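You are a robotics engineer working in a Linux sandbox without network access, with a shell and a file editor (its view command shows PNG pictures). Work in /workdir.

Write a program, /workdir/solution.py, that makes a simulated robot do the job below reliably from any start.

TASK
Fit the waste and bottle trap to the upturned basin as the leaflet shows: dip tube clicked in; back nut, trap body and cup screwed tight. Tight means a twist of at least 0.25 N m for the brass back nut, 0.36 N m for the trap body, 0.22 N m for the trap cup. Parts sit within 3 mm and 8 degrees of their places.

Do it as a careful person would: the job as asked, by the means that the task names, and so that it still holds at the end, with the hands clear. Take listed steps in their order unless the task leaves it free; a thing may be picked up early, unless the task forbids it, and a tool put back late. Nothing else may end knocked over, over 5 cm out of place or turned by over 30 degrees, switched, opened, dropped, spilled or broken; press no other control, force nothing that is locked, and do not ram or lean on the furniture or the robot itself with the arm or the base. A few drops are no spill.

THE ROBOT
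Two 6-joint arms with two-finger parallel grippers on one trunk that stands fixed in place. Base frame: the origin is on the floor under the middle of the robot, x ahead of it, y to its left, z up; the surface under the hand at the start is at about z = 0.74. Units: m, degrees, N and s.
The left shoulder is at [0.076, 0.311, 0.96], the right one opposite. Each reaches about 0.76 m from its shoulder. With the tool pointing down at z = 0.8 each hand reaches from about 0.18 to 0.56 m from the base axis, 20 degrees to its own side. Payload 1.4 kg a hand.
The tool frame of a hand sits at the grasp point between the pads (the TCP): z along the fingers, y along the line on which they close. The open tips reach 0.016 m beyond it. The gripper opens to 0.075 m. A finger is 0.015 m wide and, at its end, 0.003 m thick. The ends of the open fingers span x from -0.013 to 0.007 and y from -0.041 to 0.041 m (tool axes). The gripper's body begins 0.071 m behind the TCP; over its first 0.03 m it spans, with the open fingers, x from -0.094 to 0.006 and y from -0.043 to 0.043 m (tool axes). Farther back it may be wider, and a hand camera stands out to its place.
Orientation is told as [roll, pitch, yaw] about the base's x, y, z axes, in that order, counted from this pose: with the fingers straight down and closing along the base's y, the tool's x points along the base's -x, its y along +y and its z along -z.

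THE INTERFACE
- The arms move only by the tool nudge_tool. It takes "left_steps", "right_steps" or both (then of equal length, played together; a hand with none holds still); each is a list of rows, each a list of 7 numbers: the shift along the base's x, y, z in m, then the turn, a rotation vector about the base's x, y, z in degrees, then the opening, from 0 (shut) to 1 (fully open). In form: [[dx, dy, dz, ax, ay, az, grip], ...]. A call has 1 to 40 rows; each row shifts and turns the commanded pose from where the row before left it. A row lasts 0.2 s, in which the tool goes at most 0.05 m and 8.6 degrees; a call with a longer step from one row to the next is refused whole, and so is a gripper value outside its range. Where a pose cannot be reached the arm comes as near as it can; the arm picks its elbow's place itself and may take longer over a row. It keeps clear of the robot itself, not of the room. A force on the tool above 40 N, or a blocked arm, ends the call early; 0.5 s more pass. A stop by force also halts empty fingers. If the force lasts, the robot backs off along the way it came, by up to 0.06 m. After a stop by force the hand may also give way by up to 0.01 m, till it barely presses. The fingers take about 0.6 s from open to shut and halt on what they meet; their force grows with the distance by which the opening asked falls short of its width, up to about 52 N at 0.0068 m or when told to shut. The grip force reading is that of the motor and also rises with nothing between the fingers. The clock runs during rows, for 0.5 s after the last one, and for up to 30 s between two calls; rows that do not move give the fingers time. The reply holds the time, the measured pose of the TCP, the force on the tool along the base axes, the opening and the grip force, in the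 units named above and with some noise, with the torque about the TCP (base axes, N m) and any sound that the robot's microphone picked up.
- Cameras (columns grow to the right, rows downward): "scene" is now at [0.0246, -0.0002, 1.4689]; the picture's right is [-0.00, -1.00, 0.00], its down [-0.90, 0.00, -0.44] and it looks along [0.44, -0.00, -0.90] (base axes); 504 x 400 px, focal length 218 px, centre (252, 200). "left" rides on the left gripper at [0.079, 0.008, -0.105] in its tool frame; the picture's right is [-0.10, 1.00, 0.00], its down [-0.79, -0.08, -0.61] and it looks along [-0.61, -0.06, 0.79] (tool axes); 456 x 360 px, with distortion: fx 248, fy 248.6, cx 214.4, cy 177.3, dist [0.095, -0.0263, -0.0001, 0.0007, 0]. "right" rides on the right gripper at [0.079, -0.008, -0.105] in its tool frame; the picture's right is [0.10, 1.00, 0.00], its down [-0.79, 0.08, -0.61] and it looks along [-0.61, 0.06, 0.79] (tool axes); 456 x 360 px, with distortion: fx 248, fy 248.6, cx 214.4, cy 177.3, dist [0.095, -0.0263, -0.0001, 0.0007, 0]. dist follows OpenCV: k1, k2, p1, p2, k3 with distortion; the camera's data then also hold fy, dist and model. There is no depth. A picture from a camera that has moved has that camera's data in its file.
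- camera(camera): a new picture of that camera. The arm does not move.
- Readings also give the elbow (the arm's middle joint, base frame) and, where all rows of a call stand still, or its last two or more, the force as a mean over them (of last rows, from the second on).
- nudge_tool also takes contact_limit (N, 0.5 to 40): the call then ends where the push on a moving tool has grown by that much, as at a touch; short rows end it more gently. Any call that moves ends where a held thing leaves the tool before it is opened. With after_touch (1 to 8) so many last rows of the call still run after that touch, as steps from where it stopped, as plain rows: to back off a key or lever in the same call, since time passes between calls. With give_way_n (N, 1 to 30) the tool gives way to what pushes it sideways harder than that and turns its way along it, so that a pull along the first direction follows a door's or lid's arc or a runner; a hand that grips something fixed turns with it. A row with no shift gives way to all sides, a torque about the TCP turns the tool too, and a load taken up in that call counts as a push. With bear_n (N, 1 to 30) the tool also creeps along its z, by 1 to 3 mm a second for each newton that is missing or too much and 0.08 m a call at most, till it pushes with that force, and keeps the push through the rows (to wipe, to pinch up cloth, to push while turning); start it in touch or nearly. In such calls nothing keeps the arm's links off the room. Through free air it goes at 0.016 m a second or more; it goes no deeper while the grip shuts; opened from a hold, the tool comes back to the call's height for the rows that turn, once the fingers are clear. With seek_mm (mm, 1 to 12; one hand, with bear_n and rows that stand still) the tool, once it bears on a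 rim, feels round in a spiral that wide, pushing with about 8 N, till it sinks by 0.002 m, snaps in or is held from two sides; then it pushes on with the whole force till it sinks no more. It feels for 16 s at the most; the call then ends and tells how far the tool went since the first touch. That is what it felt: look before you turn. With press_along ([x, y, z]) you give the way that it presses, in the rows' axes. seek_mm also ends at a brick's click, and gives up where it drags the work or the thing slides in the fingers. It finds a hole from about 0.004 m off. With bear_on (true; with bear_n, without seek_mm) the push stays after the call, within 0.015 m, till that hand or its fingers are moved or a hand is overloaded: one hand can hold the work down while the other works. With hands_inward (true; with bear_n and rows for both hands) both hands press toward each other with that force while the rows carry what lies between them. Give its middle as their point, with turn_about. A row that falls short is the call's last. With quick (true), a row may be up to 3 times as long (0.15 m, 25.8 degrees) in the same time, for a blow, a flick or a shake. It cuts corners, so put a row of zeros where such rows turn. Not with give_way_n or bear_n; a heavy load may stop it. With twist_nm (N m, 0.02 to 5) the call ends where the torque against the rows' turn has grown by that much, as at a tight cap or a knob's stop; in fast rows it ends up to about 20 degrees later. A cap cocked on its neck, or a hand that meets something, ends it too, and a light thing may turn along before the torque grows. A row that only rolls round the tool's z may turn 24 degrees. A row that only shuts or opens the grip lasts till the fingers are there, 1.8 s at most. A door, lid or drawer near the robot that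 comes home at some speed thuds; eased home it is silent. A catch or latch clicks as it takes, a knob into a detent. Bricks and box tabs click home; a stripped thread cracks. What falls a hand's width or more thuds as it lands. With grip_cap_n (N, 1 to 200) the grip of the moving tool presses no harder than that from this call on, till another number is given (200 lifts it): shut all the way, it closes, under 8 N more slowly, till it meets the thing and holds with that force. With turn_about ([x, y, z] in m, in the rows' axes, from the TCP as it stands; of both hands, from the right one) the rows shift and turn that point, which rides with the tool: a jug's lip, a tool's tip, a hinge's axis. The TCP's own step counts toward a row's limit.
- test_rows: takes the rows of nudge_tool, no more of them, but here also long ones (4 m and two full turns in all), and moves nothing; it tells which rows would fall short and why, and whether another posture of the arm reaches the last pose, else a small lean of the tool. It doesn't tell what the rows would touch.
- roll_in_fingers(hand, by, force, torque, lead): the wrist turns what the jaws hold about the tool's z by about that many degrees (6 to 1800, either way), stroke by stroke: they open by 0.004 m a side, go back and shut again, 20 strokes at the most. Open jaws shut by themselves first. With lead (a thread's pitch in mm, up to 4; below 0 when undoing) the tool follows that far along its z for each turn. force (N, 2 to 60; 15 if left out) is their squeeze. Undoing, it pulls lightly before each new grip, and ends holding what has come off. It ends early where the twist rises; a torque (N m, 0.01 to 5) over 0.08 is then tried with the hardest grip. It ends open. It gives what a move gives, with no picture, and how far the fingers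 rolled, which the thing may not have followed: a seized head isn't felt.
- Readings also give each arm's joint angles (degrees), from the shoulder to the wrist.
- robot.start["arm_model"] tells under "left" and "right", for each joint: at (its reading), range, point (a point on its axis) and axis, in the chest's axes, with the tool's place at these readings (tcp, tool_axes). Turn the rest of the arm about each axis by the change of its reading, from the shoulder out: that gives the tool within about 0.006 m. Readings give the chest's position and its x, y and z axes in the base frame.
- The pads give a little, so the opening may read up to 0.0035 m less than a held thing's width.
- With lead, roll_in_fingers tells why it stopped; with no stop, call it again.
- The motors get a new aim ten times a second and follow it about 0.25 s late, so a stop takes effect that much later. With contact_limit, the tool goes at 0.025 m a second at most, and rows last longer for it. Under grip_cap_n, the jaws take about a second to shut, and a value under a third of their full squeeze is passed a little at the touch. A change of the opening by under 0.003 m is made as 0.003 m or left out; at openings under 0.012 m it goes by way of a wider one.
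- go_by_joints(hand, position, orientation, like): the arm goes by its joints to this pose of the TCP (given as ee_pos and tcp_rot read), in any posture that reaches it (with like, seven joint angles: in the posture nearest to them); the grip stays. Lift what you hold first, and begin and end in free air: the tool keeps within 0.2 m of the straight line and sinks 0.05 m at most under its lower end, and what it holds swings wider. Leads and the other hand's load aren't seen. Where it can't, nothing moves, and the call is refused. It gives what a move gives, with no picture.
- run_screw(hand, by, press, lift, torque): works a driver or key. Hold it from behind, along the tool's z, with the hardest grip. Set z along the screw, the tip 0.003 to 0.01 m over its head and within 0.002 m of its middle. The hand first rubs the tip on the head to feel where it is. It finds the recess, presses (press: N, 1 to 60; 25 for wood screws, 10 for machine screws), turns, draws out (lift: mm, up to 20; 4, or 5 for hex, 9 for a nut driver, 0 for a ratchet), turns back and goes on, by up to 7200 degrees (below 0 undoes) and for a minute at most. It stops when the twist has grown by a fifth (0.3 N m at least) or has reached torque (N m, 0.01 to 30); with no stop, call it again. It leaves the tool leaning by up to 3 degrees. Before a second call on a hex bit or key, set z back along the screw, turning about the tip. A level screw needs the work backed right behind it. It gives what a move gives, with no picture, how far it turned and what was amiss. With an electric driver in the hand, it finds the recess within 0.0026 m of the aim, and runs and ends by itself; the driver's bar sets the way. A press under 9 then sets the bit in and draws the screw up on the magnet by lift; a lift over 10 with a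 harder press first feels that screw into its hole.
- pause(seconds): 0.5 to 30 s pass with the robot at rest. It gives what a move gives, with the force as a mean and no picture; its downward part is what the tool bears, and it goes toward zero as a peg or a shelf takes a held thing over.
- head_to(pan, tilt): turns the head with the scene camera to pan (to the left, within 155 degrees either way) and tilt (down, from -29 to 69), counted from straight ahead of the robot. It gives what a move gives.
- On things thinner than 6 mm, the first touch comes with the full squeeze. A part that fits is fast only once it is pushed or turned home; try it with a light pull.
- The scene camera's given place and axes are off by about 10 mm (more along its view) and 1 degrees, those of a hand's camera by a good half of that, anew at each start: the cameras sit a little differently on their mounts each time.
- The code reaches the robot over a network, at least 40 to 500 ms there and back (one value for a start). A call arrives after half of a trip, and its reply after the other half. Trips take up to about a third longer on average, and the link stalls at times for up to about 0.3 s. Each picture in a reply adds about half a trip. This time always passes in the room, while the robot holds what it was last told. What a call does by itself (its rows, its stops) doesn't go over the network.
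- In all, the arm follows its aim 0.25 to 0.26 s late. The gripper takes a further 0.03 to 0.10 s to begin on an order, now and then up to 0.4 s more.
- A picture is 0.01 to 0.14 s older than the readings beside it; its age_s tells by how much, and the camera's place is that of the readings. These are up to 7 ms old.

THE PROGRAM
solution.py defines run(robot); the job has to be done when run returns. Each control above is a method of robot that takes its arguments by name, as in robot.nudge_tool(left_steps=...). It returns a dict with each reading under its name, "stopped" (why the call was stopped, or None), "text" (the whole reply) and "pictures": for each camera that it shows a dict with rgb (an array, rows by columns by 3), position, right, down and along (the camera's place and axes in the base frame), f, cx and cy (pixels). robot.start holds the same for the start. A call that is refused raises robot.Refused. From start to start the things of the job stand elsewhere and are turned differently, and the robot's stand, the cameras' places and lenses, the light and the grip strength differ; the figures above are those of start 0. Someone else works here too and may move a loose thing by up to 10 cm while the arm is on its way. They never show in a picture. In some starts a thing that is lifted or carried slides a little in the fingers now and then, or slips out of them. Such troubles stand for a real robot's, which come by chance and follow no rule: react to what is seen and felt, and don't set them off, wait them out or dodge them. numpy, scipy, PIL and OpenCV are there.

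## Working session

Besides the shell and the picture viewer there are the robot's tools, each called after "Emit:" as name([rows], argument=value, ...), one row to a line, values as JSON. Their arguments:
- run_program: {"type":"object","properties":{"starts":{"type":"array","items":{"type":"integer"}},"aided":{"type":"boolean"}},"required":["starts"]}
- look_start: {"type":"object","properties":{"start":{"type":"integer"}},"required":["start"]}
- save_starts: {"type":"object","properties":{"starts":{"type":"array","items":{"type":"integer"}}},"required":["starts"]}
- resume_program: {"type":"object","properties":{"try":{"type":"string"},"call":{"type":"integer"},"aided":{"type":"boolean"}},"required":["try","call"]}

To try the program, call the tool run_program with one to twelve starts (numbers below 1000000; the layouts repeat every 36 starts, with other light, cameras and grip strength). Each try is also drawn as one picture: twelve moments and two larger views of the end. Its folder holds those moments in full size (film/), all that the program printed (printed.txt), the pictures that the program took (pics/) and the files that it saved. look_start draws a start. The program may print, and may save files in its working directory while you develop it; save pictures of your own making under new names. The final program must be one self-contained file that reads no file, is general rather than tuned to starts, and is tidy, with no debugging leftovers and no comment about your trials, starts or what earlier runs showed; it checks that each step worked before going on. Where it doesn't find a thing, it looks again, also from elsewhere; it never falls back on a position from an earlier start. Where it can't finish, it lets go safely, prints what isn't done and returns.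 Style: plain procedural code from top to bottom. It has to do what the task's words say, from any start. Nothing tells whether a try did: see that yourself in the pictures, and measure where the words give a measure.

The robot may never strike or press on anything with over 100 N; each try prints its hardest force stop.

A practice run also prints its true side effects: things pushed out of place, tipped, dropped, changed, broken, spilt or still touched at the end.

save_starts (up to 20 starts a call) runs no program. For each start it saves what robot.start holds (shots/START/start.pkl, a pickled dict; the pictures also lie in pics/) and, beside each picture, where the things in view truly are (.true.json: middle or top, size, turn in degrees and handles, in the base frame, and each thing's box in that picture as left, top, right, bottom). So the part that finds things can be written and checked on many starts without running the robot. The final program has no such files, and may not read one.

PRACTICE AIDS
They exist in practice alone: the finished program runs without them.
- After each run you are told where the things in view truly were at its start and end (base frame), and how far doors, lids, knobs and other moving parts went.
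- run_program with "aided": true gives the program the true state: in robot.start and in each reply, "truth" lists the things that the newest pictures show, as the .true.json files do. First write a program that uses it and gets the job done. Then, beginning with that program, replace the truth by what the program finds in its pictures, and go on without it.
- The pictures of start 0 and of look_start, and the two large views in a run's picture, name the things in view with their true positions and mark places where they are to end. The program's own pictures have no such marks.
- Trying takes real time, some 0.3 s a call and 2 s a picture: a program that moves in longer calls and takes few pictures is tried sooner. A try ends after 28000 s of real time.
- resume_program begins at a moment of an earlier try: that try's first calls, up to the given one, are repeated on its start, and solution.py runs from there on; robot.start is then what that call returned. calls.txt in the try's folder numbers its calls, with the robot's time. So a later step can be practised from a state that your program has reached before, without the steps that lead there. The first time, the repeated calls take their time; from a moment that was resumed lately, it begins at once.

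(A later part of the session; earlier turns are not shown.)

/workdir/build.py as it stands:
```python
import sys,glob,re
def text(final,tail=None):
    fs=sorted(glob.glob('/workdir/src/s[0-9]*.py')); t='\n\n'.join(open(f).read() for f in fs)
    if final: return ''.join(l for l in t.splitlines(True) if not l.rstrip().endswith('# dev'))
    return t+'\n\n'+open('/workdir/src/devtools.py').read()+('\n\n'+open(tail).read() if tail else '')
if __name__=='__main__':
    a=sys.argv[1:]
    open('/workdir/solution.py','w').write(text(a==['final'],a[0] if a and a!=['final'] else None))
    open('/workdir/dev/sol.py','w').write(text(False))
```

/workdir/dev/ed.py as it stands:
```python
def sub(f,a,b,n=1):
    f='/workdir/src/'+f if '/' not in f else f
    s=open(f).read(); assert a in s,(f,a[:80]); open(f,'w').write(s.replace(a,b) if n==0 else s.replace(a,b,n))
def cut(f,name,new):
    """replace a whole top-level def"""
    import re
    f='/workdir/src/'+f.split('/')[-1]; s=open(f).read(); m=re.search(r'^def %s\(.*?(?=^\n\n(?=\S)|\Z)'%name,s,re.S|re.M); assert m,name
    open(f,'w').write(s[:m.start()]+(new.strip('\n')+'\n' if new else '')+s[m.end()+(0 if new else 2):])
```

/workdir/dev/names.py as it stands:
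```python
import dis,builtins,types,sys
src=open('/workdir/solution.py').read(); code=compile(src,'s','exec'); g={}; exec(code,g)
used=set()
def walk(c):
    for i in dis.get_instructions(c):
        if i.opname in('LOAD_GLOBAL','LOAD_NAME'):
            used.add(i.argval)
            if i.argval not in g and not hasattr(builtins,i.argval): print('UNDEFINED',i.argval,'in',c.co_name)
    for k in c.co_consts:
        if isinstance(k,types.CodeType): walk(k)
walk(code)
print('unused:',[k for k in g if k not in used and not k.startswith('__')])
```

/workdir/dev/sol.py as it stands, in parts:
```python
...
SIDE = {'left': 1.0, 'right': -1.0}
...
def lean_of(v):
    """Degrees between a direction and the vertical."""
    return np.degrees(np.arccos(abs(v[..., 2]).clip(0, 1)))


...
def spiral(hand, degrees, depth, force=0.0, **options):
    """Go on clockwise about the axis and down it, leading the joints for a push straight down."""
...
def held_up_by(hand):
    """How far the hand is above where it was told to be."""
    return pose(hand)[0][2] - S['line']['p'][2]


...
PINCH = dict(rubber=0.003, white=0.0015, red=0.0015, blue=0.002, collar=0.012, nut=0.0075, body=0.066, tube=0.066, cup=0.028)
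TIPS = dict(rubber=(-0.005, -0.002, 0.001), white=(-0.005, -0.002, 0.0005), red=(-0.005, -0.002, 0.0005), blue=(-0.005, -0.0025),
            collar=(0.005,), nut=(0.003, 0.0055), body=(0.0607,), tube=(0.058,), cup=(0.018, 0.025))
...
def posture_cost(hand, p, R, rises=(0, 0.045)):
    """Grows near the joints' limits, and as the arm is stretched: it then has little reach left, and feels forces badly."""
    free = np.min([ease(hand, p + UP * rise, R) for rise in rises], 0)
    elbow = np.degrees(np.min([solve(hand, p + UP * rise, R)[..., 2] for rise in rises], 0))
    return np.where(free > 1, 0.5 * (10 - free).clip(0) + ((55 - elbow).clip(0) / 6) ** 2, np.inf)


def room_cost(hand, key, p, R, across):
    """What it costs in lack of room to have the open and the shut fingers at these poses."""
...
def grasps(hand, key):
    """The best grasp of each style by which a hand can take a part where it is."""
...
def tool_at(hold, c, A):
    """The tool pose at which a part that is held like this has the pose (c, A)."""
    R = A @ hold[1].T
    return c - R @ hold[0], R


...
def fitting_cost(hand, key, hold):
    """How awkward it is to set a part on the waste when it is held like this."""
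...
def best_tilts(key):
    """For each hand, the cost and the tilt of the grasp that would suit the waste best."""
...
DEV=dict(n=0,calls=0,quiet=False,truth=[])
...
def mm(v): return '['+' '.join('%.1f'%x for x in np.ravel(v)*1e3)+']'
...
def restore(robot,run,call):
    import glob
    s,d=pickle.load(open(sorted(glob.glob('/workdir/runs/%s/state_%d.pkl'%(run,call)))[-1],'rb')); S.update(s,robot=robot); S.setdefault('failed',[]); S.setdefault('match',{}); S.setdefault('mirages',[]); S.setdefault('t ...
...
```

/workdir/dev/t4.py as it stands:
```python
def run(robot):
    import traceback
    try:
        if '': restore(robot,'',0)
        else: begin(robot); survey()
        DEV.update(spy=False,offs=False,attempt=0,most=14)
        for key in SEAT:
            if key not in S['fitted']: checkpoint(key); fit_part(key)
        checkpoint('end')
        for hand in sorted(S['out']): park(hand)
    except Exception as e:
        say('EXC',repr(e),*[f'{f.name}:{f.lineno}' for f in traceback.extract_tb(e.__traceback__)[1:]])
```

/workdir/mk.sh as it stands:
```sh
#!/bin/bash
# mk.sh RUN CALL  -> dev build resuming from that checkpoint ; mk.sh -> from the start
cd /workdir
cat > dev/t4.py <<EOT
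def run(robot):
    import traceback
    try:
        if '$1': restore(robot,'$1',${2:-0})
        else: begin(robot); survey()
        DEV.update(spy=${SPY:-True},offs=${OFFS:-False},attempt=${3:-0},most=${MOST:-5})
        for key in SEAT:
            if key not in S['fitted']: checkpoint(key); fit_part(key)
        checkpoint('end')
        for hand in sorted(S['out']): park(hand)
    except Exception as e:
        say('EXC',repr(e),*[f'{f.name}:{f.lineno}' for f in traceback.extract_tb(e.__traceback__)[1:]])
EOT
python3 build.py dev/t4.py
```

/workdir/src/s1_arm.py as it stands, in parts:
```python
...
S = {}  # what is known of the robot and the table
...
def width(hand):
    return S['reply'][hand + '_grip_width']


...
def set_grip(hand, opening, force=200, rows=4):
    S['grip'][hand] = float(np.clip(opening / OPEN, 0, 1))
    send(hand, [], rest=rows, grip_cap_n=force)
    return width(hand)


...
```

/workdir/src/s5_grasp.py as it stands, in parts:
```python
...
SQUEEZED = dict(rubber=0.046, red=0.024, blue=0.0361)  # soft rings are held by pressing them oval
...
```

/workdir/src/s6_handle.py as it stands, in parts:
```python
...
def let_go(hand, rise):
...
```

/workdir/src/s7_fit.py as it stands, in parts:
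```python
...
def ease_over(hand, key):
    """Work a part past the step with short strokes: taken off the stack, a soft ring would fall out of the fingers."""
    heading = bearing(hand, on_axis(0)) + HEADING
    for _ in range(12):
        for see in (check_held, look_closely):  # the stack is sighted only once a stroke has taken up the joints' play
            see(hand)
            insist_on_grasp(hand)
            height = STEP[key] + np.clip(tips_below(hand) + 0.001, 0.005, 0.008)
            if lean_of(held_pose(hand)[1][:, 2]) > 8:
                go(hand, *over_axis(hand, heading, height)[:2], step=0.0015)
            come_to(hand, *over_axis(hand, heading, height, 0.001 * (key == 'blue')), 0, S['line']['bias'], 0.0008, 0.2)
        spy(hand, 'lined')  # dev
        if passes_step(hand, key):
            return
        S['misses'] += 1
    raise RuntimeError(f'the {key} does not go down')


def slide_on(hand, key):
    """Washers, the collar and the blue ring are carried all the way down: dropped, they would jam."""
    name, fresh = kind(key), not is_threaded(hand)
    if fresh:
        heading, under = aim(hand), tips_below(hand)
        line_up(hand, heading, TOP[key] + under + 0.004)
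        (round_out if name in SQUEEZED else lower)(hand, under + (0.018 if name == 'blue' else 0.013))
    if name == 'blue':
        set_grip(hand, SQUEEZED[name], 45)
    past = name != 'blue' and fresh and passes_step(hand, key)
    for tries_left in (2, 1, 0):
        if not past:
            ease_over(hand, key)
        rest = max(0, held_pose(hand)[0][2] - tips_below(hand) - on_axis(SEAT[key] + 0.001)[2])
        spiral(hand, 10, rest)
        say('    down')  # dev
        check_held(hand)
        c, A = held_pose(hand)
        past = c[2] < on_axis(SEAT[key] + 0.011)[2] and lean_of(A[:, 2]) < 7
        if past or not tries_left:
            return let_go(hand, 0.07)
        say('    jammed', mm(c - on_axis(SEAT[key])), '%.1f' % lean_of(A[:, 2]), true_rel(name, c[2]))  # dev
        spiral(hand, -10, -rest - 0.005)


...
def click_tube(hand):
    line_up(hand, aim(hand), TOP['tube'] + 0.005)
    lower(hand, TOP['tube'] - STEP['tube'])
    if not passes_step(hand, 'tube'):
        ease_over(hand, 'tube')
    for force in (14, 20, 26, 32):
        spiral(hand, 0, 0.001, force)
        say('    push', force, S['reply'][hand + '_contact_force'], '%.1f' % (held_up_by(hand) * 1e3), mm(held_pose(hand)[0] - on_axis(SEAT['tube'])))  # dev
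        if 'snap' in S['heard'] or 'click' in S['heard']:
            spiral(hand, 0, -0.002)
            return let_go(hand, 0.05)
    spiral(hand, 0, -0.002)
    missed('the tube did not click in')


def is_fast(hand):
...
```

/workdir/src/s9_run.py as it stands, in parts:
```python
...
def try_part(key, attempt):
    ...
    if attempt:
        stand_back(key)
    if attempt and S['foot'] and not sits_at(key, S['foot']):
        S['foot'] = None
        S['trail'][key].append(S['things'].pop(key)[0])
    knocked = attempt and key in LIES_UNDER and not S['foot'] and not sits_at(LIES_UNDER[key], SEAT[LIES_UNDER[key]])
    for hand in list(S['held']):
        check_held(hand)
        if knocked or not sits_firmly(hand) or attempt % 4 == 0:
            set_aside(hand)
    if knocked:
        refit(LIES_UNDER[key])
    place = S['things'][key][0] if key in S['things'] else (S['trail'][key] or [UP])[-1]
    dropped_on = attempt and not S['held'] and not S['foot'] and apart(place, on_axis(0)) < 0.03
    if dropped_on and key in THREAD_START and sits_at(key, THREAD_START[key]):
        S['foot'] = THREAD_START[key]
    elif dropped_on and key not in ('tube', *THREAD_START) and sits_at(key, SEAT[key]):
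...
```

```bash
cd /workdir; python3 - <<'E'
import sys; sys.path.insert(0,'dev')
from ed import *
sub('s7_fit.py',"""    for _ in range(12):
        for see in""","""    for _ in range(3 if key == 'tube' else 12):  # the tube's foot is hidden in the body: it is better taken out and seen again
        for see in""")
sub('s7_fit.py',"""            return let_go(hand, 0.05)
    spiral(hand, 0, -0.002)
""","""            return let_go(hand, 0.05)
        if held_up_by(hand) < -0.025:
            break
    spiral(hand, 0, -0.002)
""")
sub('s9_run.py',"attempt % 4 == 0:","attempt % (2 if key == 'tube' else 4) == 0:")
E
sed -n '86,204p' runs/097_start239/log.txt | grep -v '  waste' | cut -c1-120 | head -75; sed -n '377,432p' runs/097_start239/log.txt | grep -v '  held\|stack\|viewp' | cut -c1-130 | head -30
```

```text
== second rubber call 188 t566 15:32 cpu 33
 plan second rubber left cost 5/1 tilt 35 hd 68
  seen 48 second rubber 0.82 1.00 raw z 754.3 lean 0.9 [452.7 463.5 754.1] {off 6 -1 0 y-85/90}
  seen 49 second rubber 0.81 1.00 raw z 755.0 lean 0.7 [453.5 463.3 754.5] {off 7 -1 0 y-85/90}
  held 50 0.72 [4.8 0.4 4.1] tip 0.8 w 45.9 
  aside 7
  held 51 0.68 [-0.3 -0.1 0.7] tip 0.3 w 46.0 
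 TROUBLE the second rubber was held too loosely
== retry second rubber call 209 t630 15:32 cpu 34
 plan second rubber left cost 14/10 tilt 35 hd 8
  seen 52 second rubber 0.85 1.00 raw z 742.4 lean 0.6 [341.3 -81.5 740.9] {off 4 0 1 y141/-45}
  seen 53 second rubber 0.82 1.00 raw z 740.6 lean 0.4 [343.2 -79.9 740.4] {off 6 2 0 y141/-45}
  held 54 0.00 [0.0 0.0 0.0] tip 0.0 w 46.0 unseen
 TROUBLE the second rubber slipped out of the fingers
== retry second rubber call 221 t658 15:33 cpu 37
 find again second rubber [345.3 -80.1 789.1] [343.2 -79.9 740.4] [343.2 -79.9 740.4]
  seen 55 second rubber 0.73 1.00 raw z 742.2 lean 1.8 [341.1 -83.7 740.3] {off 3 -1 0 y140/0}
 plan second rubber left cost 14/10 tilt 35 hd 34
  seen 56 second rubber 0.83 1.00 raw z 741.2 lean 0.3 [344.7 -82.3 740.8] {off 7 1 1 y140/-19}
  seen 57 second rubber 0.79 1.00 raw z 740.8 lean 0.3 [346.3 -81.3 740.7] {off 8 2 1 y140/-19}
  held 58 0.73 [-0.3 0.1 -1.2] tip 0.1 w 42.4 
  held 59 0.74 [0.0 -0.0 -0.0] tip 0.2 w 42.4 
    truly {-1 -3 877 t0 y149}
  held 60 0.72 [0.1 -0.1 -0.0] tip 0.1 w 42.4 
    lowered, held up 5.3 w 42.4
 TROUBLE the second rubber did not go over
== retry second rubber call 249 t747 15:33 cpu 42
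  held 61 0.69 [0.2 0.1 -0.7] tip 0.7 w 42.4 
  held 62 0.72 [0.1 0.0 -0.1] tip 0.2 w 42.4 
    truly {3 -1 877 t0 y150}
  held 63 0.69 [-0.2 -0.1 0.4] tip 0.2 w 42.4 
    lowered, held up 5.2 w 42.6
 TROUBLE the second rubber did not go over
== retry second rubber call 263 t784 15:34 cpu 43
  held 64 0.72 [0.2 -0.0 -0.7] tip 1.1 w 42.4 
  aside 6
  held 65 0.71 [0.0 0.1 -0.1] tip 0.0 w 42.4 
 plan second rubber left cost 14/10 tilt 35 hd 27
  seen 66 second rubber 0.86 1.00 raw z 740.2 lean 0.3 [341.4 -59.9 740.1] {off 5 1 0 y118/-25}
  seen 67 second rubber 0.80 1.00 raw z 740.3 lean 0.4 [343.4 -58.9 740.3] {off 7 2 0 y118/-25}
  held 68 0.70 [1.1 0.0 -0.5] tip 1.0 w 42.8 
  held 69 0.75 [0.4 0.1 -0.6] tip 0.3 w 42.8 
    truly {-2 -2 877 t1 y132}
  held 70 0.65 [-0.3 -0.1 0.5] tip 0.1 w 42.8 
 TROUBLE the second rubber did not go over
== retry second rubber call 296 t872 15:34 cpu 46
  held 71 0.71 [-0.6 0.0 -1.2] tip 1.4 w 42.8 
  held 72 0.74 [0.3 0.0 -0.5] tip 0.1 w 42.8 
    truly {1 0 879 t1 y132}
  held 73 0.65 [0.0 0.1 0.0] tip 0.2 w 42.8 
 TROUBLE the second rubber did not go over
== retry second rubber call 310 t909 15:35 cpu 47
  held 74 0.69 [-0.6 -0.1 -1.2] tip 1.1 w 42.8 
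  held 75 0.71 [0.3 0.1 -0.5] tip 0.3 w 42.8 
    truly {4 -1 880 t1 y133}
  held 76 0.69 [0.3 0.1 -0.4] tip 0.3 w 42.8 
  held 77 0.49 [0.2 -0.0 -2.7] tip 17.1 w 58.0 
  held 78 0.51 [-0.1 -0.1 -0.1] tip 0.3 w 58.0 
    truly {4 -1 864 t0 y133}
  held 79 0.54 [0.3 0.1 0.2] tip 0.9 w 58.0 
  held 80 0.59 [1.1 -0.1 -1.4] tip 2.0 w 58.0 unseen
    down
  held 81 0.49 [-1.7 0.1 0.1] tip 23.9 w 57.9 
    jammed [3.6 -2.7 11.7] 23.6 {1 0 850 t21 y112}
  held 82 0.57 [0.2 -0.1 2.1] tip 17.2 w 57.8 unseen
   !! c343 stopped in row 6 (left hand): the held thing left the tool
  held 83 0.44 [-1.1 -1.2 -1.4] tip 1.3 w 51.4 
    reanchor [ 0.2 -0.1 -0.5 -2.3 -0.2 -0.7]
    OFF [-3.1 2.0 -5.9] [ 0.2 -0.3 -0.4 -1.4  0.3 -0.4]
    truly {1 -2 854 t11 y113}
  held 84 0.58 [1.3 0.3 -4.7] tip 1.7 w 49.3 
    reanchor [ 0.4 -0.1 -0.8 -3.6  0.5  0. ]
    OFF [-2.3 2.5 -4.4] [ 0.2 -0.2 -0.5 -1.4  0.2  0. ]
  held 85 0.42 [0.2 0.2 -0.4] tip 17.7 w 46.0 
  held 86 0.48 [4.1 -1.9 2.1] tip 17.9 w 46.4 
== cup call 1227 t3450 15:57 cpu 125
 plan cup right cost 19/8 tilt 59 hd -1 -> [340.0 -100.0] up
  seen 236 cup 0.50 0.90 raw z 740.4 lean 0.5 [771.6 -284.7 740.1] {off 8 -3 0 y-58/0}
  seen 237 cup 0.54 0.95 raw z 740.0 lean 0.1 [770.1 -284.4 739.9] {off 6 -2 -0 y-58/0}
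 plan cup left cost 9/0 tilt 45 hd 5
  seen 240 cup 0.70 1.00 raw z 739.5 lean 0.5 [343.7 -97.2 739.8] {off 6 -0 -0 y-27/-49}
  seen 241 cup 0.67 1.00 raw z 739.9 lean 0.5 [345.2 -96.2 740.0] {off 7 1 -0 y-27/-49}
    truly {1 -1 961 t2 y12}
    touched [-0.9 -0.3 12.3] hu 6.3 from -0.2
    drawn [-3.0 3.0 0.0] hu -11.4 deg 65
    pulled up 20.8 of 11.0 [-8.1, 3.0, -2.7]
 TROUBLE the cup did not catch its thread
== retry cup call 1276 t3618 15:59 cpu 131
 seated blue 246 True 0.63 [-0.9 0.1 0.6] lean 0.1 {0 0 920 t0 y154} 
    truly {3 -1 961 t1 y12}
    touched [2.7 -0.3 11.3] hu 5.3 from 0.8
    drawn [-1.5 3.0 0.0] hu -8.2 deg 65
    pulled up 19.9 of 11.0 [-10.0, 2.6, -3.4]
 TROUBLE the cup did not catch its thread
== retry cup call 1301 t3701 15:59 cpu 133
 seated blue 251 True 0.55 [-1.1 0.2 0.9] lean 0.3 {0 0 920 t0 y155} 
    truly {0 1 958 t1 y12}
    touched [-2.1 0.2 2.4] hu 2.4 from -0.2
    drawn [-1.4 -0.7 0.0] hu -2.1 deg 65
    pulled up 1.4 of 11.0 [-11.8, 2.0, -8.2]
 screwing cup 9.8 left tilt 35 from 4 to -55
   !! c1480 stopped in row 7 (left hand): twist
    twist free 0.10 0.35 0.63
  tight after 1011 z 922.6 free [0.08 0.11 0.13] higher 0.0
 seated cup 274 True 0.78 [0.4 0.6 -0.9] lean 0.7 {0 0 945 t0 y-2} 
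```

```bash
cd /workdir; sed -n '/^def set_grip(/,/^def /p' src/s1_arm.py | head -20; python3 - <<'E'
import sys; sys.path.insert(0,'dev')
from ed import *
sub('s7_fit.py',"""    if fresh:
        heading, under""","""    if fresh:
        if name == 'rubber' and S['misses'] and width(hand) < SQUEEZED[name] - 0.0025:  # too narrow to go over
            set_grip(hand, SQUEEZED[name])
        heading, under""")
E
sed -n '364,430p' runs/097_start220/log.txt | grep -v '  stack\|viewp' | cut -c1-110 | head -64
```

```text
def set_grip(hand, opening, force=200, rows=4):
    S['grip'][hand] = float(np.clip(opening / OPEN, 0, 1))
    send(hand, [], rest=rows, grip_cap_n=force)
    return width(hand)


def squeeze(hand, opening, force):
== blue call 1231 t3015 16:00 cpu 114
 plan blue left cost 13/1 tilt -25 hd 46 -> [300.0 100.0] up
  seen 231 blue 0.97 1.00 raw z 753.4 lean 0.6 [415.1 381.2 753.8] {off -1 -4 -0 y-115/59}
  seen 232 blue 0.96 1.00 raw z 753.5 lean 1.0 [415.4 380.9 753.8] {off -1 -4 -0 y-115/59}
  held 233 0.52 [9.3 3.1 -7.0] tip 42.6 w 35.5 
  aside 30
  held 234 0.00 [0.0 0.0 0.0] tip 0.0 w 35.5 unseen
 TROUBLE the blue slipped out of the fingers
== retry blue call 1249 t3063 16:00 cpu 116
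 find again blue [298.9 100.2 792.9] [411.0 380.0 814.3] [415.4 380.9 753.8]
  nothing 235 at [298.3 100.2 749.0] 0.12 1.00 False
board [342.7 361.7 740.0] 66 0.13
  seen 237 blue 0.96 1.00 raw z 754.4 lean 1.7 [411.9 386.0 754.1] {off -4 0 0 y-113/0}
 plan blue left cost 24/12 tilt -20 hd -124 -> [300.0 100.0] up
  seen 238 blue 0.97 1.00 raw z 752.7 lean 0.7 [412.5 384.1 753.5] {off -4 -2 -1 y-113/-109}
  seen 239 blue 0.97 1.00 raw z 753.2 lean 0.3 [413.4 386.0 753.7] {off -3 -0 -0 y-113/-109}
  held 240 0.72 [-0.9 0.6 1.2] tip 6.4 w 34.8 
  held 241 0.69 [-0.2 0.1 0.1] tip 0.7 w 34.8 
 plan blue right cost 27/17 tilt 45 hd -4
  NOT seen 242 blue 0.08 1.00 None {off 52 -80 0 y-53/54}
 find again blue [299.8 100.8 740.0] [300.2 96.3 791.3] [413.4 386.0 753.7]
  nothing 243 at [299.2 100.8 749.0] 0.53 1.00 False
board [342.0 362.4 740.0] 66 0.12
  nothing 245 at [412.8 386.0 763.0] 0.75 1.00 False
  seen 247 blue 0.96 1.00 raw z 739.5 lean 0.8 [245.3 180.8 739.9] {off -3 -0 -0 y-53/0}
 plan blue right cost 27/18 tilt 45 hd 51
  seen 248 blue 0.85 1.00 raw z 742.5 lean 0.5 [242.8 183.2 741.7] {off -5 2 2 y-53/119}
  seen 249 blue 0.87 1.00 raw z 742.7 lean 0.8 [239.7 184.5 742.4] {off -8 4 2 y-53/120}
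  held 250 0.88 [1.4 0.2 0.8] tip 0.2 w 34.8 
  aside 10
  held 251 0.91 [-0.3 -0.0 0.5] tip 0.3 w 34.8 
 TROUBLE the blue was held too loosely
== retry blue call 1328 t3254 16:01 cpu 127
 plan blue right cost 27/17 tilt 45 hd 1
  seen 252 blue 0.87 1.00 raw z 739.2 lean 0.6 [298.0 101.8 739.5] {off -7 2 -1 y-112/60}
  seen 253 blue 0.92 1.00 raw z 739.3 lean 0.7 [298.1 100.9 739.5] {off -7 1 -0 y-112/60}
  held 254 0.91 [0.6 -0.1 0.1] tip 1.4 w 33.3 
  aside 10
  held 255 0.95 [-0.3 0.1 0.4] tip 0.1 w 33.3 
 TROUBLE the blue was held too loosely
== retry blue call 1352 t3299 16:02 cpu 129
 plan blue right cost 27/17 tilt 45 hd 21
  seen 256 blue 0.90 1.00 raw z 739.6 lean 0.2 [298.2 98.7 739.7] {off -6 1 -0 y-112/80}
  seen 257 blue 0.95 1.00 raw z 739.6 lean 0.5 [296.1 98.9 739.7] {off -8 1 -0 y-112/80}
  held 258 0.88 [0.6 0.0 0.2] tip 1.8 w 32.6 
  aside 10
  held 259 0.95 [0.3 0.0 -0.5] tip 0.3 w 32.6 
 TROUBLE the blue was held too loosely
== retry blue call 1377 t3351 16:02 cpu 131
 plan blue right cost 27/17 tilt 45 hd 41
  seen 260 blue 0.93 1.00 raw z 740.2 lean 0.5 [300.9 101.2 740.1] {off -5 2 0 y-133/99}
  seen 261 blue 0.95 1.00 raw z 740.1 lean 0.1 [298.7 100.4 740.1] {off -7 1 0 y-133/100}
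  held 262 0.90 [0.6 0.1 0.4] tip 1.5 w 33.7 
  held 263 0.94 [-0.3 -0.0 0.5] tip 0.1 w 33.7 
    truly {-1 -2 960 t0 y162}
  held 264 0.86 [-0.3 0.1 0.4] tip 0.1 w 33.7 
    lowered, held up 6.1 w 34.4
 TROUBLE the blue did not go over
== retry blue call 1402 t3408 16:03 cpu 133
  held 265 0.00 [0.0 0.0 0.0] tip 0.0 w 33.7 unseen
 TROUBLE the blue slipped out of the fingers
== retry blue call 1404 t3410 16:03 cpu 134
 seated blue 266 False 0.10 [-0.2 -0.4 -3.3] lean 0.9 {-5 6 940 t44 y162} None
```

```bash
cd /workdir; SPY=False MOST=14 ./mk.sh >/dev/null; cd dev; cat > k4.py <<'E'
from sol import *
restore(None,'097_start220',1352); DEV['quiet']='print'
print(mm(S['things']['blue'][0]), mm(S['things']['waste'][0]), best_tilts('blue'), TIPS['blue'],PINCH['blue'])
for h in SIDE:
    G=sorted(grasps(h,'blue'),key=lambda g:g['cost']+fitting_cost(h,'blue',g['hold']))[:4]
    for g in G:
        p,R=tool_at(g['hold'],*g['part'])
        print(h,'%.1f fit %.1f'%(g['cost'],fitting_cost(h,'blue',g['hold'])),mm(g['hold'][0]),'tilt %.0f'%lean_of(R[:,2]),'post %.1f'%posture_cost(h,p,R),'room %.1f'%room_cost(h,'blue',p[None],R[None],np.array([g['across']]))[0])
E
python3 k4.py
```

```text
[299.4 102.4 740.0] [601.6 -154.8 871.0] {'left': (np.float64(inf), 0), 'right': (np.float64(9.782429675820138), 45)} (-0.005, -0.0025) 0.002
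left 22.8 fit inf [-4.8 -0.0 11.6] tilt 40 post 0.0 room 22.2
left 18.8 fit inf [-4.3 -0.0 12.1] tilt 35 post 0.0 room 18.4
left 18.8 fit inf [-3.8 0.0 12.5] tilt 30 post 0.1 room 18.5
left 18.6 fit inf [-3.2 0.0 12.7] tilt 25 post 0.0 room 18.6
right 17.1 fit 9.7 [5.3 -0.0 14.5] tilt 45 post 0.0 room 12.9
right 18.1 fit 12.3 [5.7 0.0 13.9] tilt 50 post 0.0 room 13.9
right 20.6 fit 9.8 [5.3 -0.0 10.9] tilt 45 post 0.0 room 20.4
right 22.8 fit 12.3 [5.7 0.0 10.0] tilt 50 post 0.0 room 22.6
```

```bash
cd /workdir; python3 build.py final && python3 dev/names.py; SPY=False MOST=14 ./mk.sh; cp -r src src_bak19
```

```text
unused: ['run']
```

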